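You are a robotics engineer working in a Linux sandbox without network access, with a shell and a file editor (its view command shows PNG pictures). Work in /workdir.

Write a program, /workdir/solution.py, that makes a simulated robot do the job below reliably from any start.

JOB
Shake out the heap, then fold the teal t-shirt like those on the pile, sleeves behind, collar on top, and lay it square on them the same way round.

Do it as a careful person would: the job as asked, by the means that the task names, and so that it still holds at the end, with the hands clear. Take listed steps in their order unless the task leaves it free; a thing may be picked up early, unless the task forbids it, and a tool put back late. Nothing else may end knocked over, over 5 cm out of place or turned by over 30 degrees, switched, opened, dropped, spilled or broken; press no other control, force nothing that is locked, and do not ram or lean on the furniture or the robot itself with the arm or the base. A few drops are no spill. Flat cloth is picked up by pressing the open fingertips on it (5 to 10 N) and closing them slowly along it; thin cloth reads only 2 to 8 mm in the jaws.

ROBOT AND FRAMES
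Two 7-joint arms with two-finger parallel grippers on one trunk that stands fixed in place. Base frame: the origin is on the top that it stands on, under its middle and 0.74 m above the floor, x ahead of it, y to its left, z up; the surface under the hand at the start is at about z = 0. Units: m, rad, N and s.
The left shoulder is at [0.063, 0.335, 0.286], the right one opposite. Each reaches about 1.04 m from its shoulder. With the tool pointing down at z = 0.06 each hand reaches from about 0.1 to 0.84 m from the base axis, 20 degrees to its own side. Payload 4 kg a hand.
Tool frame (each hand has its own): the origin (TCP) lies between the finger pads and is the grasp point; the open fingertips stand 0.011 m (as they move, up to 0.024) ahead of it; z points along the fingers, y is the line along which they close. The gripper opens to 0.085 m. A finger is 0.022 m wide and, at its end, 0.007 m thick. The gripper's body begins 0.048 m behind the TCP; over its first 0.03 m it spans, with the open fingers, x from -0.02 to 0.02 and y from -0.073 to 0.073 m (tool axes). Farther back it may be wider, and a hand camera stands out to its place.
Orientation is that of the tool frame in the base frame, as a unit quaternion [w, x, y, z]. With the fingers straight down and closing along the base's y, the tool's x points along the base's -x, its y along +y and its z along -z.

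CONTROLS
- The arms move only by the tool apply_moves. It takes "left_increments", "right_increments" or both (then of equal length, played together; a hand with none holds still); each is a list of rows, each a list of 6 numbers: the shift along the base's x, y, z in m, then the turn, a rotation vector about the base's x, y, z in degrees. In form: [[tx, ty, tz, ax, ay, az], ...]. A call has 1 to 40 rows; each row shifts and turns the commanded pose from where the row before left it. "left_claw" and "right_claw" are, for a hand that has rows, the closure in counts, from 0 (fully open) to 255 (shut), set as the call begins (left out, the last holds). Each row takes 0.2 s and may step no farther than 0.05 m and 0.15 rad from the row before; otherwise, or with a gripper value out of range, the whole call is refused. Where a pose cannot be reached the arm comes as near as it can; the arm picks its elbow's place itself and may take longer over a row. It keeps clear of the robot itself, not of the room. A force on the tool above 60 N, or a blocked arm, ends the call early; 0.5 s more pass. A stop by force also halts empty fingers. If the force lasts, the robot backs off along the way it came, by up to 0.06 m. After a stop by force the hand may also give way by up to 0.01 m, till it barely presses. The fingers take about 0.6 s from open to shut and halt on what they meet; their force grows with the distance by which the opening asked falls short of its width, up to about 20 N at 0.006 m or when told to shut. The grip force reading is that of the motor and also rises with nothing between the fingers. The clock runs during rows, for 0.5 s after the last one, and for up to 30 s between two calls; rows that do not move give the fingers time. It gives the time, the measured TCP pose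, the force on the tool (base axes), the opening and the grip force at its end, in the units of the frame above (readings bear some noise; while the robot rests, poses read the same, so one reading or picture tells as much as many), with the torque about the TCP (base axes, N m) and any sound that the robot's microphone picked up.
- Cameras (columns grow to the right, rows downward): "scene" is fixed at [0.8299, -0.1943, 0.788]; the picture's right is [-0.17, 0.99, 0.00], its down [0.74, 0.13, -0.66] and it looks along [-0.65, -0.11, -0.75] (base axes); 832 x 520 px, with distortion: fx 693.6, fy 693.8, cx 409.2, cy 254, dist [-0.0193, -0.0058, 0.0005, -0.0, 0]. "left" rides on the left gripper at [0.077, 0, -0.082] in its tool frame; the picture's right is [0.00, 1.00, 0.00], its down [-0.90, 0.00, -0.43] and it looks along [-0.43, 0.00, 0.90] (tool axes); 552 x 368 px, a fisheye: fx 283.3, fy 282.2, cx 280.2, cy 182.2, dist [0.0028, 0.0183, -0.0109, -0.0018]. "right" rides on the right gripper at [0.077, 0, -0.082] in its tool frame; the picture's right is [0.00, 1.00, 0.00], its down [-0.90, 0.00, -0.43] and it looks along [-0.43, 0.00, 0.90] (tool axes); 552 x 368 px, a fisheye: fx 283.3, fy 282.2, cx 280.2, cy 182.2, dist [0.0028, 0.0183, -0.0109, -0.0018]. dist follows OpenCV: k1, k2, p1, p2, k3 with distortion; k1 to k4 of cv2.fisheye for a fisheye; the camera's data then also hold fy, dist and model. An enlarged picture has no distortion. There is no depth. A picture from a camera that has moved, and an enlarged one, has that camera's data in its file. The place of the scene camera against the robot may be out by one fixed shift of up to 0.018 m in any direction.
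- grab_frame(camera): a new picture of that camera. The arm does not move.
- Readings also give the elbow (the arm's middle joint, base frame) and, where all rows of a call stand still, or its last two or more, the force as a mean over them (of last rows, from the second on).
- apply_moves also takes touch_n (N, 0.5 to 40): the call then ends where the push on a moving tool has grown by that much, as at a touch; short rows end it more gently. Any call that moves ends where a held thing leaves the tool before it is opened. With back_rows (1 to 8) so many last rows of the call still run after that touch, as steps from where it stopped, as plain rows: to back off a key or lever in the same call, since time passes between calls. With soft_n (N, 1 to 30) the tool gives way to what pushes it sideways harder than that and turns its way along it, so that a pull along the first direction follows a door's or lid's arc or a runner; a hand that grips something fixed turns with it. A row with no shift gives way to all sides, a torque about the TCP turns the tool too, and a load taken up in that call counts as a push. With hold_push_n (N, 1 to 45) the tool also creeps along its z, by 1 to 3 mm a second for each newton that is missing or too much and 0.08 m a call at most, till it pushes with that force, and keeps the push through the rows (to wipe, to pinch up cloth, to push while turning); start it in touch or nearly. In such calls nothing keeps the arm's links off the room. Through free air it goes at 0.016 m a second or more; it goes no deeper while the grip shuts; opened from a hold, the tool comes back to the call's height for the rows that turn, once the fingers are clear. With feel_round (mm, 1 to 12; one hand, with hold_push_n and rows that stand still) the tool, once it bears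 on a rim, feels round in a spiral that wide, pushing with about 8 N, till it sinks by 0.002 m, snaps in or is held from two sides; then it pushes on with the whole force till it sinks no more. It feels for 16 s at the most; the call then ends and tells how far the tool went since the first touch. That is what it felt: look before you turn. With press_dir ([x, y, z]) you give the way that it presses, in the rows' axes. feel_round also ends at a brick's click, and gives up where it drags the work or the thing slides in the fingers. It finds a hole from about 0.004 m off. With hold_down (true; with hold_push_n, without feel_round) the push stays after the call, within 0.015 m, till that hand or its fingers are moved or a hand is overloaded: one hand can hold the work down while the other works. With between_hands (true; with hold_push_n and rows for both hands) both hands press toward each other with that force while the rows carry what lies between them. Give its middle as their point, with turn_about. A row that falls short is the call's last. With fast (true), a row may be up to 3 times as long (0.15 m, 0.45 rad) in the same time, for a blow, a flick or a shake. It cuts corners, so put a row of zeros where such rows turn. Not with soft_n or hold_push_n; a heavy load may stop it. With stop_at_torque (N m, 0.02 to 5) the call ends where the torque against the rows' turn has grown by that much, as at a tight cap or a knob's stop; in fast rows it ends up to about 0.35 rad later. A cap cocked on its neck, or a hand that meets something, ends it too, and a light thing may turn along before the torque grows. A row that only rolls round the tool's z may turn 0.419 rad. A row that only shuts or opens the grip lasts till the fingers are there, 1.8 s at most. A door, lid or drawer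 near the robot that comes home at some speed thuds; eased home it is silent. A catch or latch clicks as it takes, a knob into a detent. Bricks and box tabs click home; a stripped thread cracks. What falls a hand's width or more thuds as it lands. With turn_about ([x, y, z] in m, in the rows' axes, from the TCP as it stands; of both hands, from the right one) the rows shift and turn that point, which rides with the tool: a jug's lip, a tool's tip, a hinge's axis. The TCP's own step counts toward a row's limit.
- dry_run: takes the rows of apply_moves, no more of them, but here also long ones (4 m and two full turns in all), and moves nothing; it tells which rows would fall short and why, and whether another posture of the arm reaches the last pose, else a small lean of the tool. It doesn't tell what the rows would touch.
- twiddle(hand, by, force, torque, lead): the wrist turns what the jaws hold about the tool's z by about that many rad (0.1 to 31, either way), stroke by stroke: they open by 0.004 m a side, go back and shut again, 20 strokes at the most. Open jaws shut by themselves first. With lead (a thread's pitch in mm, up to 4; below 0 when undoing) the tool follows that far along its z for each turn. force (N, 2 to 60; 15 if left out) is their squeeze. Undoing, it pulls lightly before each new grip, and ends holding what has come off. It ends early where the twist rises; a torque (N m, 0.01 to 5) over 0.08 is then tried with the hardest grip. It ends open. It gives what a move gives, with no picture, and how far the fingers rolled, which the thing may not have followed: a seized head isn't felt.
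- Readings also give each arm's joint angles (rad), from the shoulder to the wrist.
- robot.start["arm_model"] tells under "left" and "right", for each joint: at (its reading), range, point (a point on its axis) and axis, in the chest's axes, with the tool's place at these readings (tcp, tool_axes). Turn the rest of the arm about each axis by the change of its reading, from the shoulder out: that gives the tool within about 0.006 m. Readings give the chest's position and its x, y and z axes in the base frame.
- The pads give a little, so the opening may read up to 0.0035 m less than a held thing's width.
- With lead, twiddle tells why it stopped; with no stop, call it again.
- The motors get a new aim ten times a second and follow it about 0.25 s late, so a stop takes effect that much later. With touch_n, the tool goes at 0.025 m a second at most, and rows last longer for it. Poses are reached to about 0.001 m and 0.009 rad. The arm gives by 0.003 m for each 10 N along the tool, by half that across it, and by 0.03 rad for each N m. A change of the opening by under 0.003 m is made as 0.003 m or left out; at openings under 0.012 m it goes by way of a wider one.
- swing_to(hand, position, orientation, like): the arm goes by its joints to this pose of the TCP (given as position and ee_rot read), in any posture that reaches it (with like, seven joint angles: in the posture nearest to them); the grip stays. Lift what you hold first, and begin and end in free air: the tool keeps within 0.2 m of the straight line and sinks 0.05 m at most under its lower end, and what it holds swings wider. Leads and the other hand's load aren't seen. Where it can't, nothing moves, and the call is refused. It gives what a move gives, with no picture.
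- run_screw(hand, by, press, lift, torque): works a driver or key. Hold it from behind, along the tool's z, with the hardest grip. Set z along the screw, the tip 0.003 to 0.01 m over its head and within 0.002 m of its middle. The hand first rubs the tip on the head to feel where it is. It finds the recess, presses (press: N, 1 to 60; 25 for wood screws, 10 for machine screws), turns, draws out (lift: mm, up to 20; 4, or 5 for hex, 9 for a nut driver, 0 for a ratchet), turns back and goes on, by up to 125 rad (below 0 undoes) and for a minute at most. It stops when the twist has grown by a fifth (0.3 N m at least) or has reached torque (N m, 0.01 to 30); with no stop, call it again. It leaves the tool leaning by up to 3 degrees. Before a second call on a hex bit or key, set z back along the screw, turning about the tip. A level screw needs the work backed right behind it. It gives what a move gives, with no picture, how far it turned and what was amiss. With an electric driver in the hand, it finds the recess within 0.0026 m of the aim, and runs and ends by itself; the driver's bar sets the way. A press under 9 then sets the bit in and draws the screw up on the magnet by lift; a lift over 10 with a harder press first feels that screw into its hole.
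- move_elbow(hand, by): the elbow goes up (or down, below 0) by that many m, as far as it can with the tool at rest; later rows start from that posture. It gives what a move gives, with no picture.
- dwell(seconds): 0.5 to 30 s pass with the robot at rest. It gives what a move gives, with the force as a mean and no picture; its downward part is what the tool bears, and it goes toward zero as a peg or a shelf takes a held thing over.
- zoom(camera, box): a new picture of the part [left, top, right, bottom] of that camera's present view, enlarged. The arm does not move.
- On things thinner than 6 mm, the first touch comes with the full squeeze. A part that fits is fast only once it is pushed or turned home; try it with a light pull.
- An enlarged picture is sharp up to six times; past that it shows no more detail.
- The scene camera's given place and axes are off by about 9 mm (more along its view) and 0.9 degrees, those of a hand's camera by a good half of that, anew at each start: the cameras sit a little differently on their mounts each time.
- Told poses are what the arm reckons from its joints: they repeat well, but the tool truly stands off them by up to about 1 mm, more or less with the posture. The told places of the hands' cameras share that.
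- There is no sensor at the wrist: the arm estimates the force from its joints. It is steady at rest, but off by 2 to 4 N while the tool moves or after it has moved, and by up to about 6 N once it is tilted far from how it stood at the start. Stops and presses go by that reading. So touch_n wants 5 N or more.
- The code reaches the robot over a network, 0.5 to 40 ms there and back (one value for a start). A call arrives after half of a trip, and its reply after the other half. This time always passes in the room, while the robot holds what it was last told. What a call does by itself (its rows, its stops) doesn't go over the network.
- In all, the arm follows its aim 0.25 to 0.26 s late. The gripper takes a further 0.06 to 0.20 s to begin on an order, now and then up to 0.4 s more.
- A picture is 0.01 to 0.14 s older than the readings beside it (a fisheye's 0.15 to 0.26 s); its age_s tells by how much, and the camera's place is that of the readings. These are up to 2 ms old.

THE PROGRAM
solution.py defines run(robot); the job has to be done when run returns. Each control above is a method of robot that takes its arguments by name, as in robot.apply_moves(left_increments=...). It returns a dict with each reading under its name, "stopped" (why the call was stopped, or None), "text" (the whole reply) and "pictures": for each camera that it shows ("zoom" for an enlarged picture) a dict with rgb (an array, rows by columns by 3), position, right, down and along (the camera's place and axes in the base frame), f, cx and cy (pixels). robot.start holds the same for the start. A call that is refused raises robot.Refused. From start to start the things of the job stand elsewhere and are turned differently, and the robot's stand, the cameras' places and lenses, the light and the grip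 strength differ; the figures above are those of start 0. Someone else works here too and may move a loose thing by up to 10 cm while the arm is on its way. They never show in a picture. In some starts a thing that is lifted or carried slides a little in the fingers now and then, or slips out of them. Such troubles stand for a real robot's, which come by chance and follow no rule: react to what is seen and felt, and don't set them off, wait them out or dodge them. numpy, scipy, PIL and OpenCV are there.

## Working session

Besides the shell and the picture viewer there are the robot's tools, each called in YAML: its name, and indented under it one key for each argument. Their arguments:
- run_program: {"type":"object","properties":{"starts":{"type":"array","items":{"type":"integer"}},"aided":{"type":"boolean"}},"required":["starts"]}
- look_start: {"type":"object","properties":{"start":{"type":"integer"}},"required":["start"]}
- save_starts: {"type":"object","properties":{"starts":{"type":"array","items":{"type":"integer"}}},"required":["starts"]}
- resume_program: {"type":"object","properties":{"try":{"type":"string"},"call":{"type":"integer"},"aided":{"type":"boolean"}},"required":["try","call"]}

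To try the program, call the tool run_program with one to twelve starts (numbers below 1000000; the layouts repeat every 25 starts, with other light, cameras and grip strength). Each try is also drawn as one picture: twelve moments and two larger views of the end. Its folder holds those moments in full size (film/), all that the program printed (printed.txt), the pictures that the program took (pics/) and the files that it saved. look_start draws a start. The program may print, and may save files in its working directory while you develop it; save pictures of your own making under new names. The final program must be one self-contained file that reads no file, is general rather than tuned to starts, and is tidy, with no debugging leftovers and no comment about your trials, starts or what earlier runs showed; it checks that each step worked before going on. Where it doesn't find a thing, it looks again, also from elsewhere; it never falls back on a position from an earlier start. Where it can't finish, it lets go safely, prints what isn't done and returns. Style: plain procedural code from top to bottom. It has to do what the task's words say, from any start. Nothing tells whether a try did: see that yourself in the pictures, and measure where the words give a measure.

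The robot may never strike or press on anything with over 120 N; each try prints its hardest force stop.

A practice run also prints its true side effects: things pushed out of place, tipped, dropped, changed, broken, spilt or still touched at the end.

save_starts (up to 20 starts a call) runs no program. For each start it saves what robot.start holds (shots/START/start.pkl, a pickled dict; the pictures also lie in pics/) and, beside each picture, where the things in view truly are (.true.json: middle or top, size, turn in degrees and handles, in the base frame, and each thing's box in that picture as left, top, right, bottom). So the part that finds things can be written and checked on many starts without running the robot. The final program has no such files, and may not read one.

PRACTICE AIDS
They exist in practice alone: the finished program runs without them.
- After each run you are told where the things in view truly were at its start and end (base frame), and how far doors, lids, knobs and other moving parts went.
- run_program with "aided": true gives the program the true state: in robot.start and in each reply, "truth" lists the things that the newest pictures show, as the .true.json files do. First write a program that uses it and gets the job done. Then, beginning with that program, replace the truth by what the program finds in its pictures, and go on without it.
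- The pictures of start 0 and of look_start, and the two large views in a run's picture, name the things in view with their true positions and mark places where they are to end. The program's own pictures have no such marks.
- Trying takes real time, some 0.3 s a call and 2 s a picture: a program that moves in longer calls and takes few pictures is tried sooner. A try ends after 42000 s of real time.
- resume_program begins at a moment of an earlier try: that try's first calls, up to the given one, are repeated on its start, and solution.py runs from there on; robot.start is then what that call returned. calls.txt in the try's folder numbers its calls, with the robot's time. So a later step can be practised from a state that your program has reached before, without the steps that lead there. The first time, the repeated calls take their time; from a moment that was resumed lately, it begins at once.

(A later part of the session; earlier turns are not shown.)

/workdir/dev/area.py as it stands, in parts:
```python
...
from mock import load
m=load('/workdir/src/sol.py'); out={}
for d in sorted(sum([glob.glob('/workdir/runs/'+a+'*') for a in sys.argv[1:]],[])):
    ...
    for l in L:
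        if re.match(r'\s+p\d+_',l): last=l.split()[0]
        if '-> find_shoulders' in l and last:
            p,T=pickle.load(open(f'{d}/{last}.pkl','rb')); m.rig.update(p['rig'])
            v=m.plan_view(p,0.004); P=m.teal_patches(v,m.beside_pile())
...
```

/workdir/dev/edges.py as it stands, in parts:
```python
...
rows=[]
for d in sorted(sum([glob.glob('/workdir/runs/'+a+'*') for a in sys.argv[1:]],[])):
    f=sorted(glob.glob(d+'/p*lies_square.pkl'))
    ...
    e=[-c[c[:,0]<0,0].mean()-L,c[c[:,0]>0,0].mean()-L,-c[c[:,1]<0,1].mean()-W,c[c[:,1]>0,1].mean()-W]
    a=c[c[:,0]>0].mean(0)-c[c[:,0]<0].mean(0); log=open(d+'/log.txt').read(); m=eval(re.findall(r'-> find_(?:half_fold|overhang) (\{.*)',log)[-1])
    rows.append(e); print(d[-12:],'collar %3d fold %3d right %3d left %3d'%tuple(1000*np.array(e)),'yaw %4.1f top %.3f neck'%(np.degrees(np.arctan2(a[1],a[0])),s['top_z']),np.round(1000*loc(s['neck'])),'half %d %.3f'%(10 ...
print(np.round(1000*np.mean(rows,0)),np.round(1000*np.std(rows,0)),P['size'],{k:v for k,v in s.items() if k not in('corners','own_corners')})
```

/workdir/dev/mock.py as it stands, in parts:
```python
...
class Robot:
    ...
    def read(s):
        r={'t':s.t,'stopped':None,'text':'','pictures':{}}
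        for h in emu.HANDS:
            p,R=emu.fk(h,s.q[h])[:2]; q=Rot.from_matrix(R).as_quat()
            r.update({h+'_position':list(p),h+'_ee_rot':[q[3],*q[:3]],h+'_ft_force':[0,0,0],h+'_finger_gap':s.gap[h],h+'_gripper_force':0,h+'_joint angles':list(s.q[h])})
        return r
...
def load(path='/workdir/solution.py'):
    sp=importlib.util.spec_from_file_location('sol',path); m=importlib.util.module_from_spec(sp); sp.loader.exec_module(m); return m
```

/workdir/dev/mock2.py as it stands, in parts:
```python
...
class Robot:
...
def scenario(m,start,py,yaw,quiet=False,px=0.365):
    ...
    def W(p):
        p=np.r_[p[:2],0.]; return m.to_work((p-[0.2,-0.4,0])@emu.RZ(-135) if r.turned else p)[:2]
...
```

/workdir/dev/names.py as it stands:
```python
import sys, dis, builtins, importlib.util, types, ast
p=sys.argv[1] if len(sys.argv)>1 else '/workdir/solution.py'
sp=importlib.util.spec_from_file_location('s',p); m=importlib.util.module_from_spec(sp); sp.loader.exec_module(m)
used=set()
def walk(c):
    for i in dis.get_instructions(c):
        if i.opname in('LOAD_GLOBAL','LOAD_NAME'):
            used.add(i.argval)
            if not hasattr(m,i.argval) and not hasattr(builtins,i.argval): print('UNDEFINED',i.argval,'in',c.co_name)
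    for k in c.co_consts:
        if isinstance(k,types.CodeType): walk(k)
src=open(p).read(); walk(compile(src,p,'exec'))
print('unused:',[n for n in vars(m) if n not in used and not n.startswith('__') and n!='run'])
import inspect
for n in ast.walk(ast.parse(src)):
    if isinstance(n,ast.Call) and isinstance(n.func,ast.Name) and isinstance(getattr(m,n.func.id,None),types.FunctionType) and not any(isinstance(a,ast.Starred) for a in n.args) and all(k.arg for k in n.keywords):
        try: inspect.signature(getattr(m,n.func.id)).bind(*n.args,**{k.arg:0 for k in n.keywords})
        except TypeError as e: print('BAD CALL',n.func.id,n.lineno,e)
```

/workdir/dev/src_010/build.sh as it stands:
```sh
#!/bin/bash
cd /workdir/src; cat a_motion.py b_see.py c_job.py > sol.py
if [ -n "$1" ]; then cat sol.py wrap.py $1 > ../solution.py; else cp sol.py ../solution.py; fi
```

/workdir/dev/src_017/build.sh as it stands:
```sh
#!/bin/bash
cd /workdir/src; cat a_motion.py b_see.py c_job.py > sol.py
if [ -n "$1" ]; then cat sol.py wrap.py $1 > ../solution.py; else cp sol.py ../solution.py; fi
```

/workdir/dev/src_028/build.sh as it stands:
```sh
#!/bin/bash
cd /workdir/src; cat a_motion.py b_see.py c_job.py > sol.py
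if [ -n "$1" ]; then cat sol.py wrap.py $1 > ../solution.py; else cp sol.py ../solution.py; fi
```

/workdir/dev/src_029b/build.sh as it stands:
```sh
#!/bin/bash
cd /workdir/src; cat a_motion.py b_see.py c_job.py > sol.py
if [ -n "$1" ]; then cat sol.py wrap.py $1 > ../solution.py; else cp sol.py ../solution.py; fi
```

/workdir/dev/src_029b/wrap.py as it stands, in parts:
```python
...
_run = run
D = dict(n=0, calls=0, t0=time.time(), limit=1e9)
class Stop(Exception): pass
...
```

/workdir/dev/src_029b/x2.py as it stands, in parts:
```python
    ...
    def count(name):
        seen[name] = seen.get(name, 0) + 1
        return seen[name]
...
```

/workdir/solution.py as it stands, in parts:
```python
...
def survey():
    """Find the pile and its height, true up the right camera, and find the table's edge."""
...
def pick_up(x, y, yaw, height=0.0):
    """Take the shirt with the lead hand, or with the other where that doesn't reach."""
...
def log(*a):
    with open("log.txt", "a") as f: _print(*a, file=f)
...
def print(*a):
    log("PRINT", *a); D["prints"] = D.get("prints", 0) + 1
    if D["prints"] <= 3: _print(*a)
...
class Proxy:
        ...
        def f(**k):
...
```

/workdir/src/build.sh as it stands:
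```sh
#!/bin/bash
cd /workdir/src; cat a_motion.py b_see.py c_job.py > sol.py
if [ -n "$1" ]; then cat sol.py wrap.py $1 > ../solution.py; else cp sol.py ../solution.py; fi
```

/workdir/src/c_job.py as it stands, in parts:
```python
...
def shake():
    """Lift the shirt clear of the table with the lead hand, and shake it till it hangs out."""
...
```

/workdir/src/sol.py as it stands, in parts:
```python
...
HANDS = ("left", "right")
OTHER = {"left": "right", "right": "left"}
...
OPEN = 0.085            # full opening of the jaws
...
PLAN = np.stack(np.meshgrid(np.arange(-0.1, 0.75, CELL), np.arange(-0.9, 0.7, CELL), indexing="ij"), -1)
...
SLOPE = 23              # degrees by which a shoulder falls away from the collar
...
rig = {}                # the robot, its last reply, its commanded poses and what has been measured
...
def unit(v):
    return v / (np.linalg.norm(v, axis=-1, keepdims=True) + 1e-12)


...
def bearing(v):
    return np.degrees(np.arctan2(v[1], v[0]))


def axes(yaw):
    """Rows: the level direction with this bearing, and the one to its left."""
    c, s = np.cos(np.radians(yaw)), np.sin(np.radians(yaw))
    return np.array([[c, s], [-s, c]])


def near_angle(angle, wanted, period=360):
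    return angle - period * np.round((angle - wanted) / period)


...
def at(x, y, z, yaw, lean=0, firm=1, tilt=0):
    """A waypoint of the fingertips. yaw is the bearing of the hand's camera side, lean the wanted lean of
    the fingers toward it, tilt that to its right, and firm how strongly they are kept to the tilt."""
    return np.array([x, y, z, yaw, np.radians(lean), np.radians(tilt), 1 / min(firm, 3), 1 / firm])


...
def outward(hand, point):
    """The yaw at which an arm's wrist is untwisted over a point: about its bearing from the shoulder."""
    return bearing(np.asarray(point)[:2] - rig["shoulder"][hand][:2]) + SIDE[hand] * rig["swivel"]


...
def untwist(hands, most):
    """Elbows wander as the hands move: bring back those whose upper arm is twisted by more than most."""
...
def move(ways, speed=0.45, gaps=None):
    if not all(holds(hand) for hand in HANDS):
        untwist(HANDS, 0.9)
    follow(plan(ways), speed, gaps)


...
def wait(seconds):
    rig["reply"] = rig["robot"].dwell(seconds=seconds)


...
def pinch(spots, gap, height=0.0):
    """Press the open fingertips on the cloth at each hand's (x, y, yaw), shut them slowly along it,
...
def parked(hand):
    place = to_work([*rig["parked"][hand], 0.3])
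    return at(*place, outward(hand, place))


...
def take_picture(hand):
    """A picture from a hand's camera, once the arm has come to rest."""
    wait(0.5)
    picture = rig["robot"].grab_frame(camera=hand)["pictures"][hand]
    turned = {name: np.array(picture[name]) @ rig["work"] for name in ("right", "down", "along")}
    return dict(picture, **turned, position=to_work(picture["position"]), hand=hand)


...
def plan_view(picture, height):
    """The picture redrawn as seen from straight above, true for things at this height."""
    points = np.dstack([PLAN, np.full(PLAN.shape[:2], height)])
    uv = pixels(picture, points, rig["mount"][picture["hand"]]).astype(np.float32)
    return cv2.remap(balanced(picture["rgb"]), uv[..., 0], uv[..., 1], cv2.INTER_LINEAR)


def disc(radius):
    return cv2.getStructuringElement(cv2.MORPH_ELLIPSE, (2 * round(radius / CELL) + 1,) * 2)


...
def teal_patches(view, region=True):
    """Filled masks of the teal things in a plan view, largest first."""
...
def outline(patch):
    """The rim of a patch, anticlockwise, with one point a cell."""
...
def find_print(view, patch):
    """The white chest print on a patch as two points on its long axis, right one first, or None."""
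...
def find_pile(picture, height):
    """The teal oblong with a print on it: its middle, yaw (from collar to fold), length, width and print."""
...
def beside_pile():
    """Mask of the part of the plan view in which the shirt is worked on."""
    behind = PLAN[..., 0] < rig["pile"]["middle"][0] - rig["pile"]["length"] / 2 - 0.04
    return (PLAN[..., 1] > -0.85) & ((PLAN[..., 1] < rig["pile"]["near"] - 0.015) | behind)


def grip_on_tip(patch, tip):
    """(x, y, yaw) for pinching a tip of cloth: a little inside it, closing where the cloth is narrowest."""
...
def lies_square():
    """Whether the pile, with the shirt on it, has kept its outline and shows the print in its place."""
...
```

View /workdir/pics/m.png

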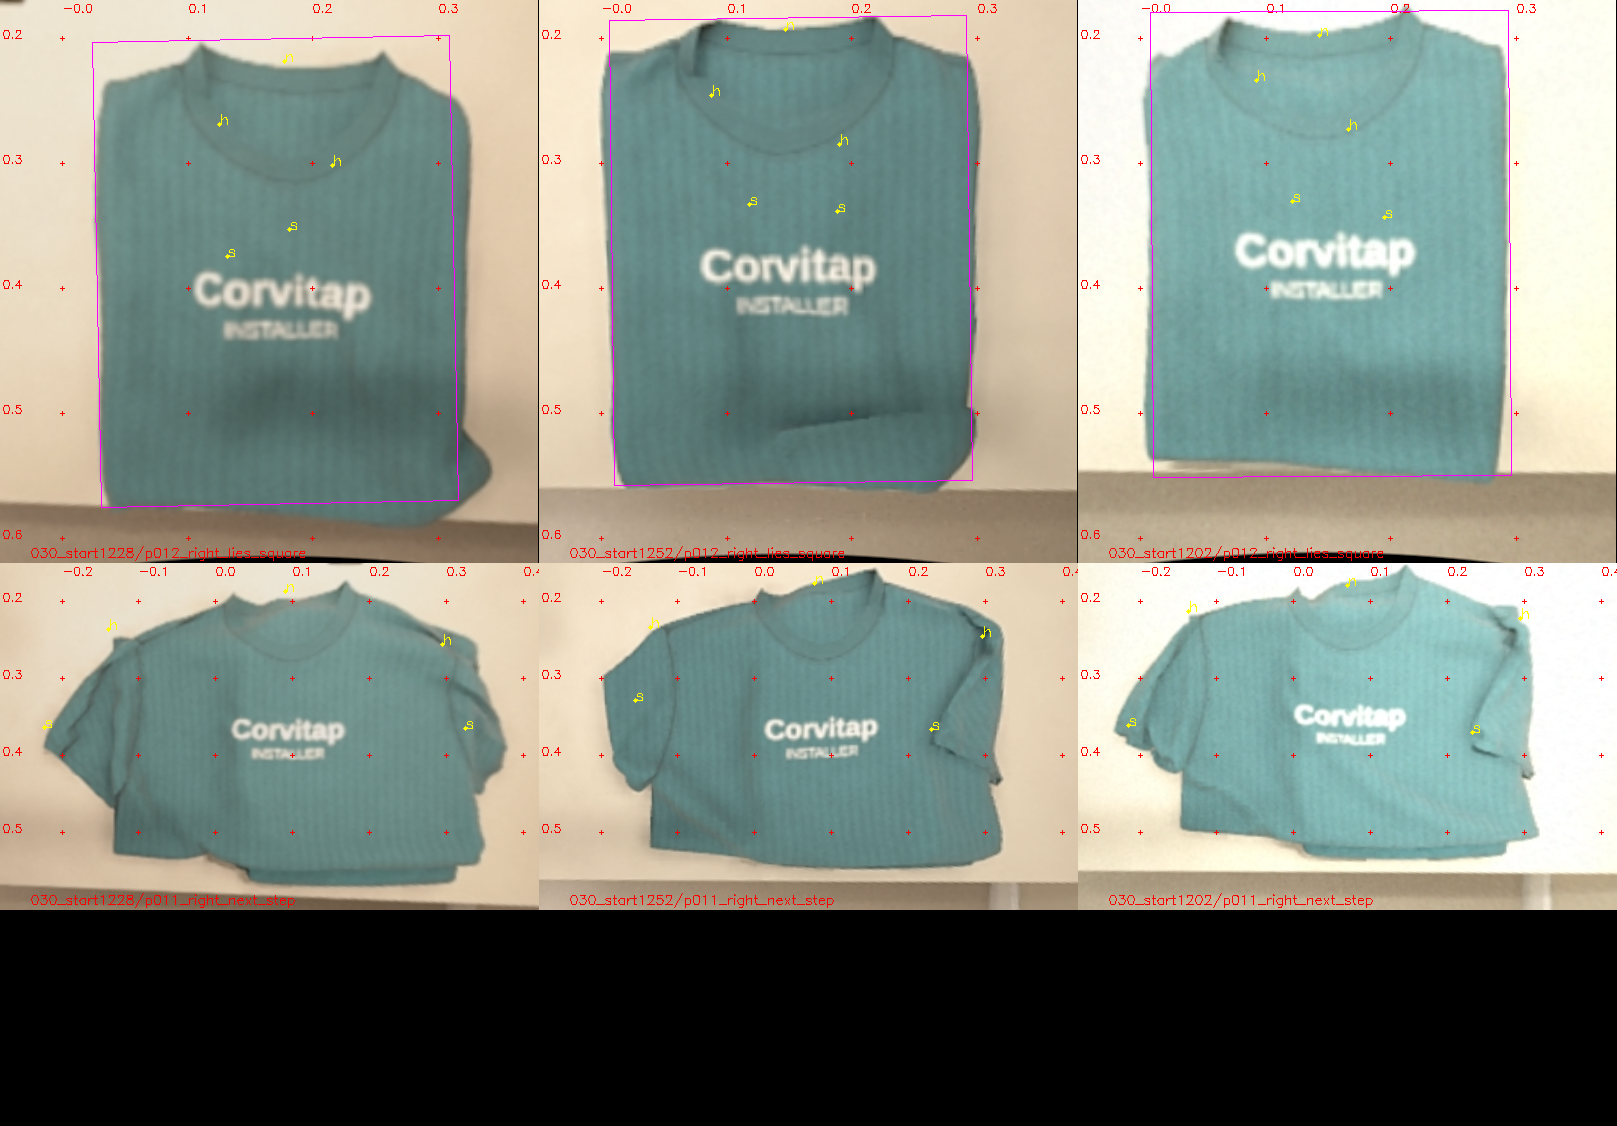

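```bash
cd /workdir/dev; cat > hsk.py <<'E'
"""true shape of the turned half fold in the frame of its print"""
import sys,glob,pickle,re,numpy as np
from mock import load
m=load('/workdir/src/sol.py'); np.set_printoptions(precision=0,suppress=True,linewidth=200); rows=[]
for d in sorted(sum([glob.glob('/workdir/runs/'+a+'*') for a in sys.argv[1:]],[])):
    L=open(d+'/log.txt').read().split('\n'); last=None
    for l in L:
        if re.match(r'\s+p\d+_',l): last=l.split()[0]
        if re.search(r'-> find_(overhang|half_fold) \{',l):
            p,T=pickle.load(open(f'{d}/{last}.pkl','rb')); m.rig.update(p['rig']); s=[t for t in T if 'neck' in t]
            if not s or 'corners' not in s[0]: continue
            s=s[0]; pile=m.rig['pile']; v=m.plan_view(p,pile['top']+0.005 if m.rig['behind'] else 0.008); mk=m.find_print(v,m.teal_patches(v)[0]); yaw=m.bearing(mk[1]-mk[0])-pile['slant']
            loc=lambda q:(np.array(q)[...,:2]-mk.mean(0))@m.axes(yaw).T*1000
            c=loc(s['corners']); f=c[c[:,0]>60]; f=f[np.argsort(f[:,1])]; h=loc(s['own_corners'][:2]); h=h[np.argsort(h[:,1])]
            print(d[-12:],'yaw %4.1f'%yaw,'fold',f.ravel(),'hem',h.ravel(),'neck',loc(s['neck']),'len %.0f'%(1000*eval(l[l.index('{'):])['length']))
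            if len(f)==2: rows.append(np.r_[yaw*10,f.ravel(),h.ravel(),loc(s['neck'])])
print(np.mean(rows,0),np.std(rows,0))
E
python hsk.py 030 029_start1106; python hsk.py 025;  python hsk.py 027 | tail -4; python edges.py 024 025 | cut -c1-110; diff <(sed -n '/^def fold_in_half/,/^def lies_square/p' /workdir/runs/025_start752/solution.py) <(sed -n '/^def fold_in_half/,/^def lies_square/p' ../src/c_job.py)
```

```text
29_start1106 yaw 12.2 fold [216. 217.] hem [-141.  -50.  205.  164.] neck [-82. -16.] len 349
30_start1202 yaw  0.9 fold [ 144. -228.  148.  244.] hem [-154. -216. -139.  215.] neck [-186.   -8.] len 355
30_start1206 yaw  2.6 fold [ 128. -242.  151.  232.] hem [-163. -242. -156.  205.] neck [-193.   11.] len 349
30_start1218 yaw  3.1 fold [ 126. -249.  153.  227.] hem [-164. -229. -141.  218.] neck [-203.    9.] len 352
30_start1227 yaw  3.0 fold [ 122. -239.  150.  222.] hem [-168. -225. -146.  218.] neck [-198.    7.] len 340
30_start1228 yaw  2.5 fold [ 148. -236.  168.  224.] hem [-147. -224. -108.  210.] neck [-186.    9.] len 361
30_start1231 yaw  4.0 fold [ 125. -231.  159.  227.] hem [-167. -215. -118.  214.] neck [-194.    5.] len 343
30_start1243 yaw  2.4 fold [ 129. -241.  158.  233.] hem [-161. -211. -128.  213.] neck [-187.    2.] len 354
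30_start1252 yaw  3.4 fold [ 137. -236.  168.  224.] hem [-155. -215. -118.  216.] neck [-199.    1.] len 354
30_start1253 yaw  1.9 fold [ 132. -229.  151.  224.] hem [-162. -235. -150.  199.] neck [-193.    7.] len 352
30_start1268 yaw  1.8 fold [ 126. -245.  138.  228.] hem [-171. -217. -168.  193.] neck [-198.    1.] len 342
[  26.  132. -238.  155.  228. -161. -223. -137.  210. -194.    4.] [ 8.  8.  7.  9.  6.  7. 10. 18.  8.  6.  5.]
025_start751 yaw -3.4 fold [ 144. -239.  129.  240.] hem [-159. -254. -176.  213.] neck [-200.    5.] len 360
025_start752 yaw  0.7 fold [ 120. -230.  125.  240.] hem [-184. -221. -169.  207.] neck [-205.    4.] len 334
025_start753 yaw -0.3 fold [ 140. -228.  141.  241.] hem [-154. -240. -161.  199.] neck [-184.    1.] len 348
025_start754 yaw -1.9 fold [ 148. -238.  148.  236.] hem [-160. -236. -143.  192.] neck [-189.    0.] len 355
025_start756 yaw  3.9 fold [ 141. -238.  173.  220.] hem [-155. -213. -121.  228.] neck [-186.    5.] len 350
025_start759 yaw -4.3 fold [ 147. -241.  112.  237.] hem [-165. -260. -178.  183.] neck [-139.    9.] len 343
025_start764 yaw  4.8 fold [ 108. -256.  161.  217.] hem [-213. -200. -126.  245.] neck [-195.    3.] len 353
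025_start768 yaw  2.6 fold [ 113. -241.  131.  231.] hem [-162. -239. -168.  199.] neck [-207.    8.] len 345
025_start777 yaw -0.2 fold [ 137. -228.  134.  241.] hem [-145. -244. -170.  175.] neck [-184.    9.] len 343
025_start781 yaw  1.8 fold [ 166. -227.  160.  245.] hem [-118. -232. -134.  209.] neck [-181.    3.] len 371
025_start793 yaw  2.7 fold [ 129. -231.  130.  236.] hem [-180. -216. -173.  203.] neck [-201.   12.] len 328
[   6.  136. -236.  140.  235. -163. -232. -156.  205. -188.    5.] [28. 16.  8. 18.  8. 23. 17. 20. 19. 18.  3.]
027_start837 yaw  3.9 fold [ 135. -257.  169.  219.] hem [-179. -214. -119.  233.] neck [-191.    0.] len 363
027_start838 yaw  2.6 fold [ 125. -252.  148.  223.] hem [-192. -231. -148.  230.] neck [-199.    1.] len 351
027_start839 yaw  3.5 fold [ 115. -257.  152.  209.] hem [-198. -232. -140.  207.] neck [-199.    2.] len 345
[  12.  132. -245.  149.  226. -181. -225. -142.  219. -198.    1.] [21. 14. 10. 14. 10. 19.  9. 19. 11.  7.  2.]
024_start677 collar -33 fold -17 right -20 left   1 yaw -2.5 top 0.083 neck [-165.   -7.] half 327 0.000 ['Tru
024_start678 collar -41 fold -14 right -14 left   0 yaw -3.5 top 0.082 neck [-162.    1.] half 320 0.000 ['Tru
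024_start681 collar -35 fold  -6 right -21 left   0 yaw -1.9 top 0.080 neck [-161.   14.] half 316 0.000 ['Fal
024_start693 collar -35 fold -30 right -19 left -17 yaw -4.0 top 0.091 neck [-143.   21.] half 306 0.000 ['Fal
024_start703 collar -35 fold -13 right -22 left  -2 yaw -4.5 top 0.098 neck [-151.    4.] half 311 0.000 ['Tru
024_start706 collar -31 fold -25 right -30 left -14 yaw -4.3 top 0.102 neck [-140.   17.] half 308 0.000 ['Fal
024_start718 collar -31 fold  -7 right -25 left  -8 yaw -4.6 top 0.087 neck [-155.    4.] half 318 0.000 ['Tru
024_start727 collar -20 fold  -9 right -30 left  -5 yaw -3.6 top 0.082 neck [-144.   29.] half 303 0.000 ['Fal
024_start728 collar -27 fold -18 right -29 left -11 yaw -5.8 top 0.092 neck [-138.   33.] half 297 0.000 ['Fal
024_start731 collar -40 fold  -9 right -18 left  -9 yaw -5.5 top 0.092 neck [-147.   10.] half 318 0.000 ['Fal
025_start751 collar -31 fold -20 right  -7 left -15 yaw -0.9 top 0.085 neck [-170.   -2.] half 359 -0.039 ['Tr
025_start752 collar -36 fold -16 right -15 left  -4 yaw -1.1 top 0.082 neck [-176.   -0.] half 333 0.000 ['Tru
025_start753 collar -39 fold -16 right -14 left  10 yaw -0.1 top 0.077 neck [-172.    2.] half 348 0.000 ['Fal
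025_start754 collar -34 fold -11 right  -4 left  -8 yaw  0.1 top 0.082 neck [-175.    1.] half 355 -0.014 ['Tr
025_start756 collar -35 fold   0 right -12 left   0 yaw -1.1 top 0.083 neck [-174.   13.] half 349 0.000 ['Tru
025_start759 collar -30 fold -22 right -11 left -13 yaw -0.0 top 0.083 neck [-174.    5.] half 342 -0.056 ['Tr
025_start768 collar -28 fold -15 right -14 left   0 yaw -0.8 top 0.075 neck [-181.   13.] half 344 0.000 ['Tru
025_start777 collar -36 fold  -9 right -14 left  -2 yaw  0.5 top 0.082 neck [-166.   10.] half 342 0.000 ['Tru
025_start781 collar -28 fold  -4 right -11 left  -2 yaw -2.7 top 0.088 neck [-182.    5.] half 371 0.000 ['Fal
025_start793 collar -44 fold  -8 right -18 left -10 yaw -0.4 top 0.094 neck [-166.   10.] half 328 0.000 ['Tru
[-34. -14. -18.  -6.] [5. 7. 7. 7.] [0.286, 0.372, 0.02] {'name': 'teal t-shirt', 'centre': [0.399, 0.148, 0.0
1c1
< def fold_in_half(shoulders, length):
---
> def fold_in_half(shoulders, length, deeper):
4,5c4,5
<     pile = rig["pile"]
<     span = np.clip(np.linalg.norm(np.subtract(shoulders["left"], shoulders["right"])[:2]), 0.38 + 1.8 * (P["shoulder"] - 0.148), 0.42)
---
>     pile, behind = rig["pile"], rig["behind"]
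>     span = np.clip(np.linalg.norm(np.subtract(shoulders["left"], shoulders["right"])[:2]), 0.38, 0.42)
7,9c7,10
<     if rig["behind"]:
<         middle, fold = pile["near"] + 0.06, pile["middle"][0] + pile["length"] / 2
<         floor, flip = {"left": P["turn"], "right": pile["top"]}, {"left": -1, "right": 1}
---
>     if behind:
>         middle, fold, aside = pile["near"] + 0.06, pile["middle"][0] + pile["length"] / 2, 0
>         floor, flip = {"left": 0, "right": pile["top"]}, {"left": -1, "right": 1}
>         hem = {"left": (0.028, 0.03), "right": (0.02, pile["top"])}
11,14c12,14
<         middle, fold = np.clip(pile["near"] - 0.33, -0.47, -0.39), rig["edge"] - 0.028
<         floor, flip = dict.fromkeys(HANDS, 0), dict.fromkeys(HANDS, 1)
<     upper = length - 0.059 - 0.39 * (P["shoulder"] - 0.148) + 0.01 - P["inset"]
<     lower = SHIRT_LENGTH - length
---
>         middle, fold, aside = np.clip(pile["near"] - 0.33, -0.47, -0.39), rig["edge"] - 0.028, 0.013
>         floor, flip, hem = dict.fromkeys(HANDS, 0), dict.fromkeys(HANDS, 1), dict.fromkeys(HANDS, (0.016, 0))
>     upper, lower = length - 0.052 - deeper, SHIRT_LENGTH - length
17,23c17,22
<     def tilt(hand, x):
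<         round_mast = rig["behind"] and hand == "left"
<         return np.interp(x, (0.2, 0.57), (55, -15)) if round_mast else -25
< 
<     def hanging(*path):
<         return {hand: [at(x + (z > 0.5) * (P["dx"] + P["dxl"] * (hand == "left")), y[hand] + aside, floor[hand] + z + (P["step"] - P["turn"]) * (z > 0.5 and hand == "left" and rig["behind"]), -90 * flip[hand], flip[hand] * side[hand] * SLOPE, 3,
<                           tilt(hand, x) * flip[hand]) for x, aside, z in path] for hand in HANDS}
---
>     def hanging(hand, x, off, z):
>         tilt = np.interp(x, (0.2, 0.57), (55, -15)) if behind and hand == "left" else -25
>         return at(x, y[hand] + off, z, -90 * flip[hand], flip[hand] * side[hand] * SLOPE, 3, tilt * flip[hand])
> 
>     def over_hem(hand, *path):
>         return [hanging(hand, x + hem[hand][0], off, z + hem[hand][1]) for x, off, z in path]
26,27c25,26
<         return {hand: [at(x, y[hand], floor[hand] + z, -90 * flip[hand] - side[hand] * SLOPE, firm=firm)
<                        for x, z, firm in path] for hand in HANDS}
---
>         return {hand: [at(fold - upper + x, y[hand], floor[hand] + z, -90 * flip[hand] - side[hand] * (SLOPE + 20),
>                           firm=3, tilt=-22 * (flip[hand] > 0)) for x, z in path] for hand in HANDS}
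30,38c29,38
<     pinch(spots, 0.04)
<     ways = hanging((0.42, -0.06, 0.64) if rig["behind"] else (0.3, 0.03, 0.6), (fold - lower - 0.04, 0.03 * P["aside"], 0.62))
<     move({hand: [at(spot[0], spot[1] + 0.08 * rig["behind"], 0.2, spot[2])] + ways[hand] for hand, spot in spots.items()}, 0.3)
<     set_jaws(dict.fromkeys(HANDS, 0))
<     move(hanging((fold - lower + 0.12, 0.02 * P["aside"], 0.53), (fold + 0.03, 0, upper + 0.03)), 0.2)
<     move(lying((fold - upper + 0.06, 0.06, 3), (fold - upper - 0.006, 0.012 if rig["behind"] else 0.006, 30)), 0.2)
<     if P["sweep"]:
<         set_jaws(dict.fromkeys(HANDS, 0.035))
<         move(lying((fold - upper - 0.015, 0.018, 30), (fold - upper - 0.006 - P["sweep"], 0.02, 3)), 0.08)
---
>     pinch(spots, 0.031 + deeper)
>     raised = (0.42, -0.06, 0.64) if behind else (0.3, aside, 0.6)
>     move({hand: [at(x, y0 + 0.08 * behind, 0.2, yaw)] + over_hem(hand, raised, (fold - lower - 0.04, aside, 0.63))
>           for hand, (x, y0, yaw) in spots.items()}, 0.3)
>     wait(1.5)
>     move({hand: over_hem(hand, (fold - lower + 0.12, 0.7 * aside, 0.53))
>           + [hanging(hand, fold + 0.03, 0, floor[hand] + upper + 0.03)] for hand in HANDS}, 0.2)
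>     move(lying((0.06, 0.06), (-0.006, 0.012)), 0.2)
>     set_jaws(dict.fromkeys(HANDS, 0.035))
>     move(lying((-0.015, 0.018), (-0.041, 0.02)), 0.08)
49,50c49,50
<     hem = SHIRT_LENGTH - half["length"]
<     from_fold = {"left": -0.025, "right": 0.022 - P["grip"] - min(hem, half["length"] - 0.035)}
---
>     hem = SHIRT_LENGTH - half["length"] - 0.2 * sign * half["skew"]
>     from_fold = {"left": -0.025, "right": 0.012 - min(hem, half["length"] - 0.04)}
54,55c54,56
<     fold = (pile["length"] + half["length"]) / 4 - EASE / 2
<     twist = {"left": 0, "right": P["twist"] * sign}     # keeps the overhanging collar from curling back
---
>     fold = (pile["length"] + half["length"]) / 4
>     twist = {"left": 0, "right": 10 * sign}     # holds the overhanging collar out while it hangs
>     middle = pile["middle"] + sign * (0.006 if rig["behind"] else 0.003) * axes(pile["yaw"])[1]
58c59
<         return {hand: [at(*(pile["middle"] + np.array([fold + from_fold[hand], sign * across]) @ axes(pile["yaw"])),
---
>         return {hand: [at(*(middle + np.array([fold + from_fold[hand], sign * across]) @ axes(pile["yaw"])),
65c66
<     set_jaws(dict.fromkeys(HANDS, 0))
---
>     wait(1.5)
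```

```bash
cd /workdir/dev; cat > bulge.py <<'E'
import sys,glob,pickle,re,numpy as np,cv2
from mock import load
m=load('/workdir/src/sol.py'); np.set_printoptions(precision=0,suppress=True); R=[]
for d in sorted(sum([glob.glob('/workdir/runs/'+a+'*') for a in sys.argv[1:]],[])):
  for f in sorted(glob.glob(d+'/p*lies_square.pkl')):
    p,T=pickle.load(open(f,'rb')); m.rig.update(p['rig']); pile=m.rig['pile']; now=m.find_pile(p,pile['top']+0.015)
    if not now: print(d[-12:],None); continue
    v=m.plan_view(p,pile['top']+0.015); P=m.teal_patches(v)[0]; rim=(m.outline(P)-now['middle'])@m.axes(now['yaw']).T
    out=np.r_[rim[:,0].max()-now['length']/2,-rim[:,1].min()-now['width']/2,rim[:,1].max()-now['width']/2]
    loc=(m.PLAN-now['print'].mean(0))@m.axes(now['yaw']).T
    zone=(cv2.erode(P,m.disc(0.016))>0)&(loc[...,0]>-0.08)&~((abs(loc[...,0])<0.05)&(abs(loc[...,1])<0.095))
    g=np.log(v[...,1:].mean(-1)+1); dog=abs(cv2.GaussianBlur(g,(0,0),1.5)-cv2.GaussianBlur(g,(0,0),3))
    s=[t for t in T if 'neck' in t]
    R.append((out.max(),'%s %s out %s crease %.3f top %s'%(d[-13:],'NB'[int(m.rig['behind'])],1000*out,np.sort(dog[zone])[-80],s[0]['top_z'] if s else '')))
for r in sorted(R)[::-1]: print(r[1])
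E
python bulge.py 025 026 027 028 029 030
```

```text
/025_start756 B out [20.  4.  2.] crease 0.022 top 0.083
030_start1243 B out [18.  6.  1.] crease 0.024 top 0.082
030_start1253 B out [17.  7.  2.] crease 0.020 top 0.091
030_start1206 B out [17.  8.  0.] crease 0.019 top 0.081
030_start1228 B out [12.  2. 15.] crease 0.023 top 0.091
/025_start777 B out [13. 10.  3.] crease 0.032 top 0.082
028_start1003 B out [13.  8.  2.] crease 0.021 top 
030_start1218 B out [13.  4.  1.] crease 0.018 top 0.08
030_start1202 B out [12.  4.  1.] crease 0.022 top 0.079
028_start1006 B out [10. 12.  2.] crease 0.020 top 
028_start1004 N out [12.  2.  4.] crease 0.021 top 
030_start1231 B out [12.  7.  1.] crease 0.020 top 0.088
030_start1268 B out [ 7. 11.  2.] crease 0.020 top 0.084
028_start1002 B out [ 9. 10.  1.] crease 0.021 top 
/026_start809 N out [10.  0.  4.] crease 0.020 top 0.083
/025_start752 B out [ 8. 10.  2.] crease 0.018 top 0.082
028_start1010 N out [ 8.  3. 10.] crease 0.023 top 
028_start1009 N out [10.  2.  3.] crease 0.030 top 
/025_start768 B out [10.  3.  2.] crease 0.022 top 0.075
/025_start793 B out [10.  6.  2.] crease 0.057 top 0.094
030_start1252 B out [3. 8. 2.] crease 0.070 top 0.107
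/025_start781 B out [8. 5. 2.] crease 0.021 top 0.088
/027_start838 N out [2. 1. 8.] crease 0.021 top 0.077
/026_start814 N out [7. 2. 7.] crease 0.021 top 0.082
/026_start807 N out [4. 4. 7.] crease 0.023 top 0.085
/025_start753 B out [5. 7. 1.] crease 0.021 top 0.077
/027_start825 N out [4. 2. 7.] crease 0.020 top 0.082
028_start1000 N out [6. 2. 7.] crease 0.019 top 
/025_start754 N out [7. 1. 5.] crease 0.028 top 0.082
/026_start808 N out [1. 1. 7.] crease 0.023 top 0.089
/026_start813 N out [7. 1. 3.] crease 0.020 top 0.077
/027_start832 N out [6. 1. 4.] crease 0.032 top 0.079
028_start1008 N out [2. 0. 6.] crease 0.020 top 
028_start1001 N out [6. 0. 6.] crease 0.021 top 
/026_start800 N out [2. 6. 5.] crease 0.023 top 0.077
/026_start805 N out [6. 2. 2.] crease 0.024 top 0.077
028_start1005 N out [4. 2. 5.] crease 0.020 top 
/027_start830 N out [5. 2. 5.] crease 0.019 top 0.073
/026_start804 N out [5. 0. 2.] crease 0.022 top 0.079
/026_start810 N out [2. 1. 5.] crease 0.021 top 0.083
/026_start801 N out [2. 1. 5.] crease 0.023 top 0.084
/027_start837 N out [5. 2. 3.] crease 0.024 top 0.072
/027_start835 N out [5. 2. 2.] crease 0.018 top 0.074
/027_start826 N out [3. 1. 5.] crease 0.022 top 0.076
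029_start1109 N out [2. 2. 5.] crease 0.019 top 0.081
/026_start812 N out [3. 1. 4.] crease 0.024 top 0.089
/027_start834 N out [1. 3. 4.] crease 0.020 top 0.076
/026_start811 N out [2. 2. 4.] crease 0.017 top 0.076
/025_start759 N out [2. 0. 4.] crease 0.026 top 0.083
/027_start829 N out [2. 0. 4.] crease 0.025 top 0.078
/027_start839 N out [4. 2. 3.] crease 0.021 top 0.086
/025_start751 N out [4. 2. 3.] crease 0.018 top 0.085
/027_start836 N out [1. 3. 3.] crease 0.023 top 0.077
/027_start833 N out [1. 3. 2.] crease 0.022 top 0.074
```

```bash
cd /workdir/src; python - <<'E'
def sub(f,a,b):
    s=open(f).read(); assert s.count(a)==1,(f,a,s.count(a)); open(f,'w').write(s.replace(a,b))
sub('c_job.py','''        hem = {"left": (0.028, 0.03), "right": (0.02, pile["top"])}
''','''        hem, pull = {"left": (0.028, 0.03), "right": (0.02, pile["top"])}, {"left": 0.016, "right": 0}
''')
sub('c_job.py','''        floor, flip, hem = dict.fromkeys(HANDS, 0), dict.fromkeys(HANDS, 1), dict.fromkeys(HANDS, (0.016, 0))
''','''        floor, flip, hem, pull = (dict.fromkeys(HANDS, same) for same in (0, 1, (0.016, 0), 0))
''')
sub('c_job.py','''        return {hand: [at(fold - upper + x, y[hand], floor[hand] + z, -90 * flip[hand] - side[hand] * (SLOPE + 20),
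                          firm=3, tilt=-22 * (flip[hand] > 0)) for x, z in path] for hand in HANDS}
''','''        return {hand: [at(fold - upper - pull[hand] + x, y[hand], floor[hand] + z,
                          -90 * flip[hand] - side[hand] * (SLOPE + 20), firm=3, tilt=-22 * (flip[hand] > 0))
                       for x, z in path] for hand in HANDS}
''')
E
cat > x9.py <<'E'
VAR = [((0.68, -0.15), 0.8, -80), ((0.52, -0.13), 0.84, 0), ((0.52, -0.13), 0.84, -70), ((0.52, -0.13), 0.84, -140), ((0.52, -0.13), 0.84, 100)]
def trail(v, z=0.63):
    hand, other = rig["lead"], OTHER[rig["lead"]]
    landing, z0, spin = VAR[v]; landing = np.array(landing)
    hold = np.array((0.29, rig["pile"]["near"] - 0.08)); watching = at(0.62, -0.3, 0.28, -30, lean=-20)
    def pt(p, z, lean):
        c, s = axes(spin)[0]
        return at(*p, z, outward(hand, p) + spin, lean * c, 1, lean * s)
    move({hand: [pt(landing, z0, 75)]}, 0.3); untwist([hand], 0.5); wait(1.0)
    move({hand: [pt(landing + 0.2 * unit(hold - landing), z + 0.02, 30), pt(hold, z, 10)], other: [parked(other), watching]}, 0.24, {other: OPEN})
    D["tag"] = f"v{v}"
    return take_picture(other), hold, unit(watching[:2] - hold), bearing(landing - hold)
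def experiment(robot):
    global take_lowest_corner
    D["limit"] = 300; S = {"first": True}; _t = take_lowest_corner
    k = [1302, 1303, 1306, 1318, 1327, 1328, 1331, 1343, 1352, 1353, 1368, 1393, 2].index(D["start"])
    order = [(k + i) % 5 for i in range(5)]; last = [2, 3, 1][k % 3]
    order = [v for i, v in enumerate(order) if v != last or i == 0][:4] + [last]
    def take_lowest_corner():
        if not S["first"]: raise Stop()
        S["first"] = False; log("ORDER", order)
        for i, v in enumerate(order):
            if i: shake()
            picture, hold, way, drag = trail(v)
        patches = teal_patches(plan_view(picture, 0.008), beside_pile() & (PLAN[..., 0] < rig["edge"] - 0.01))
        rim = np.vstack([outline(patch) for patch in patches]); tip = rim[np.argmax(rim @ way)]
        x, y, yaw = grip_on_tip(sum(patches), tip)
        pinch({"left": (x, y, drag + np.clip(near_angle(yaw - drag, 0, 180), 0, 40))}, 0.065, 0.001)
        return min(0.63 + (tip - hold) @ axes(drag)[0] - 0.08, 0.72)
    _run(robot)
E
./build.sh x9.py; cd ../dev; cat mockx.py; sed -n '/^def scenario/,$p' mock2.py
```

```text
"""run a dev build's overridden fold_in_half through the kinematic mock"""
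import sys; sys.path.insert(0,'/workdir/dev')
from mock2 import *
m=load('/workdir/solution.py'); m.log=lambda *a:None; m.snap=lambda *a:None; m.D['start']=int(sys.argv[4]); real=m._run; m._run=lambda r:None; m.experiment(None); m.run=real
start,py,yaw=int(sys.argv[1]),float(sys.argv[2]),float(sys.argv[3]); r=scenario(m,start,py,yaw,len(sys.argv)>5)
m.survey(); m.look_beside(0.43,-0.39); t=r.t
m.fold_in_half({'right':(0.2,-0.085,-12),'left':(0.5,-0.35,-70)} if r.turned else {'left':(0.23,-0.145,-20),'right':(0.5,-0.44,-76)},0.357)
print(r.t-t); print(*r.bad,sep='\n')
t=r.t; m.fold_onto_pile(dict(fold=np.array([0.52,0.06 if r.turned else -0.4]),yaw=0,length=.357)); print(r.t-t,*r.bad,sep='\n')
def scenario(m,start,py,yaw,quiet=False,px=0.365):
    r=Robot(start,quiet); st=m.STEPS; m.STEPS=0; m.print=lambda *a:None; m.run(r); m.STEPS=st
    def W(p):
        p=np.r_[p[:2],0.]; return m.to_work((p-[0.2,-0.4,0])@emu.RZ(-135) if r.turned else p)[:2]
    r.W=W
    def fp(*a):
        mid=W([px,py]); y=m.bearing(W(np.array([px,py])+m.axes(yaw)[0])-mid)
        return dict(middle=mid,yaw=y,length=.347,width=.27,top=.038,near=mid[1]-.138,slant=90,print=mid+np.array([[.02,-.04],[.02,.04]])@m.axes(y))
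    m.find_pile=fp; m.true_up_camera=lambda *a:0.038; m.find_table_edge=lambda p:0.575; m.take_picture=lambda h:h; m.plan_view=lambda p,z:p
    return r
def blob(m,c,rad=0.04): return (np.linalg.norm(m.PLAN-c,axis=-1)<rad).astype(np.uint8)
if __name__=='__main__':
    m=load('/workdir/src/sol.py'); start,py,yaw=int(sys.argv[1]),float(sys.argv[2]),float(sys.argv[3]); r=scenario(m,start,py,yaw,len(sys.argv)>4)
    try:
        m.survey(); m.pick_up(*r.W([0.25,-0.234]),130)
        m.teal_patches=lambda *a:[blob(m,m.where('right')[:2]+[0.13,-0.05] if r.turned else m.where('left')[:2]+[0.04,-0.11])]
        m.shake_out(); m.look_beside(0.43,-0.39)
        m.fold_in_half({'right':(0.2,-0.085,-12),'left':(0.5,-0.35,-70)} if r.turned else {'left':(0.23,-0.145,-20),'right':(0.5,-0.44,-76)},0.357,0); m.look_beside(0.43,-0.39)
        m.fold_onto_pile(dict(fold=np.array([0.52,0.06 if r.turned else -0.4]),yaw=0,length=.357,skew=0)); m.lies_square(); m.stand_clear()
    except RuntimeError as e: print('FAIL',e,[f'{f.name}:{f.lineno}' for f in traceback.extract_tb(e.__traceback__)][1:-2])
    if r.quiet: print(start,py,yaw,'t',round(r.t)); print(*r.bad,sep='\n')
```

```bash
cd /workdir/dev; cat > m12.py <<'E'
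from mock2 import *
m=load('/workdir/solution.py'); m.log=lambda *a:None; m.run=m._run
r=scenario(m,int(sys.argv[1]),float(sys.argv[2]),0,True); m.survey(); m.pick_up(*r.W([0.25,-0.234]),130); r.quiet=False
for v in range(5):
    r.quiet=True; m.shake(); r.quiet=False; print('V',v)
    try: m.trail(v)
    except RuntimeError as e: print('FAIL',e)
print(*[b[:200] for b in r.bad],sep='\n')
E
python m12.py 2 0.14 | cut -c1-230
```

```text
V 0
 32 t= 71.1 trail        r 8 gap 0.26 wall 0.12 lamp 0.22 mast 0.242 0.126 lim j6 0.66 j4 0.38 [0.681 -0.428 0.324] 0 [0.6 -0.2 -2.4 1.6 -0.2 1.4 -0.3] [0.66 -0.137 0.797] 96 [-0.1 -0.9 -1.2 0.4 -0.6 0.9 -1.9]
 33 t= 76.1 untwist      swing d0.05 off0.05 gap 0.22 wall 0.12 lamp 0.50 mast 0.242 0.198 lim j6 0.66 j4 0.38 [0.681 -0.428 0.324] 0 [0.6 -0.2 -2.4 1.6 -0.2 1.4 -0.3] [0.66 -0.137 0.797] 96 [-0.2 -0.7 -2.5 0.4 0.9 0.9 -2.3]
 34 t= 81.0 trail        r17 gap 0.26 wall 0.12 lamp 0.24 mast 0.242 0.075 lim j3 0.36 j3 0.08 [0.624 -0.303 0.303] 12 [0.2 -0.4 -2.7 1.5 0.1 1.3 1.5] [0.279 -0.076 0.651] 29 [-0.1 -0.1 -3.  0.7 0.3 1.9 -1.9]
V 1
 38 t=100.0 untwist      swing d0.14 off0.11 gap 0.42 wall 0.10 lamp 0.18 mast 0.242 0.052 lim j6 0.66 j1 0.37 [0.681 -0.428 0.324] 0 [0.6 -0.2 -2.4 1.6 -0.2 1.4 -0.3] [0.417 -0.077 0.885] 77 [0.3 -0.2 -2.2 0.4 0.2 1.3 -0.5]
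 39 t=100.9 trail        r 2 gap 0.34 wall 0.12 lamp 0.24 mast 0.242 0.124 lim j6 0.66 j4 0.42 [0.681 -0.428 0.324] 0 [0.6 -0.2 -2.4 1.6 -0.2 1.4 -0.3] [0.498 -0.123 0.846] 76 [0. -0.3 -2.2 0.5 0.1 1.2 -0.5]
 40 t=105.8 trail        r17 gap 0.35 wall 0.12 lamp 0.24 mast 0.242 0.093 lim j3 0.36 j6 0.15 [0.624 -0.303 0.303] 12 [0.2 -0.4 -2.7 1.5 0.1 1.3 1.5] [0.279 -0.077 0.651] 28 [0.4 -0.1 -2.2 0.7 0.1 1.9 -0.4]
V 2
 43 t=119.3 untwist      swing d0.15 off0.11 gap 0.42 wall 0.11 lamp 0.17 mast 0.242 0.049 lim j6 0.65 j4 0.40 [0.681 -0.428 0.324] 0 [0.6 -0.2 -2.4 1.6 -0.2 1.4 -0.3] [0.417 -0.077 0.885] 77 [0.3 -0.2 -2.2 0.4 0.3 1.3 -0.5]
 44 t=121.2 trail        r 7 gap 0.34 wall 0.12 lamp 0.22 mast 0.242 0.128 lim j6 0.65 j4 0.39 [0.681 -0.428 0.324] 0 [0.6 -0.2 -2.4 1.6 -0.2 1.4 -0.3] [0.502 -0.114 0.84 ] 90 [0.2 -0.6 -1.9 0.4 0.4 1.2 -1.7]
 45 t=123.7 untwist      swing d0.01 off0.06 gap 0.34 wall 0.12 lamp 0.37 mast 0.242 0.153 lim j6 0.65 j4 0.39 [0.681 -0.428 0.324] 0 [0.6 -0.2 -2.4 1.6 -0.2 1.4 -0.3] [0.502 -0.114 0.84 ] 90 [0.1 -0.5 -2.5 0.4 0.9 1.3 -1.8]
 46 t=128.8 trail        r18 gap 0.35 wall 0.12 lamp 0.25 mast 0.242 0.078 lim j3 0.36 j6 0.13 [0.625 -0.303 0.303] 13 [0.2 -0.4 -2.7 1.5 0.1 1.3 1.5] [0.279 -0.076 0.651] 29 [0.1 -0.1 -2.7 0.7 0.3 1.9 -1.7]
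V 3
 50 t=146.5 untwist      swing d0.14 off0.11 gap 0.42 wall 0.11 lamp 0.18 mast 0.242 0.051 lim j6 0.66 j4 0.40 [0.681 -0.428 0.324] 0 [0.6 -0.2 -2.4 1.6 -0.2 1.4 -0.3] [0.417 -0.077 0.885] 77 [0.3 -0.2 -2.2 0.4 0.2 1.3 -0.5]
 51 t=149.4 trail        r12 gap 0.35 wall 0.12 lamp 0.21 mast 0.242 0.088 lim j6 0.66 j7 0.22 [0.681 -0.428 0.324] 0 [0.6 -0.2 -2.4 1.6 -0.2 1.4 -0.3] [0.503 -0.114 0.839] 92 [0.2 -0.7 -1.7 0.4 0.2 1.2 -2.8]
 52 t=152.5 untwist      swing d0.01 off0.06 gap 0.33 wall 0.12 lamp 0.38 mast 0.242 0.146 lim j6 0.66 j7 0.06 [0.681 -0.428 0.324] 0 [0.6 -0.2 -2.4 1.6 -0.2 1.4 -0.3] [0.503 -0.114 0.839] 92 [0.1 -0.5 -2.5 0.4 1.  1.3 -3. ]
 53 t=157.6 trail        r18 gap 0.35 wall 0.12 lamp 0.25 mast 0.242 0.113 lim j3 0.35 j7 0.03 [0.625 -0.303 0.303] 13 [0.2 -0.4 -2.7 1.5 0.1 1.3 1.5] [0.279 -0.076 0.651] 29 [0.1 -0.1 -2.7 0.7 0.3 1.9 -3. ]
V 4
 57 t=171.1 trail        r 8 gap 0.34 wall 0.12 lamp 0.21 mast 0.242 0.039 lim j6 0.66 j4 0.39 [0.681 -0.428 0.324] 0 [0.6 -0.2 -2.4 1.6 -0.2 1.4 -0.3] [0.497 -0.134 0.847] 72 [-0.4 -0.2 -2.4 0.4 -0.6 1.3 1.4]
 58 t=176.0 trail        r17 gap 0.34 wall 0.12 lamp 0.22 mast 0.242 0.044 lim j3 0.35 j6 0.15 [0.624 -0.303 0.303] 12 [0.2 -0.4 -2.7 1.5 0.1 1.3 1.5] [0.279 -0.078 0.651] 27 [0.3 -0.1 -2.4 0.7 0.1 1.9 1.3]
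```

```bash
cd /workdir/src; sed -i 's/0.84, -140)/0.84, -125)/; s/D\["limit"\] = 300/D["limit"] = 345/' x9.py; ./build.sh x9.py; cd ../dev; python names.py
```

```text
unused: ['snap']
```

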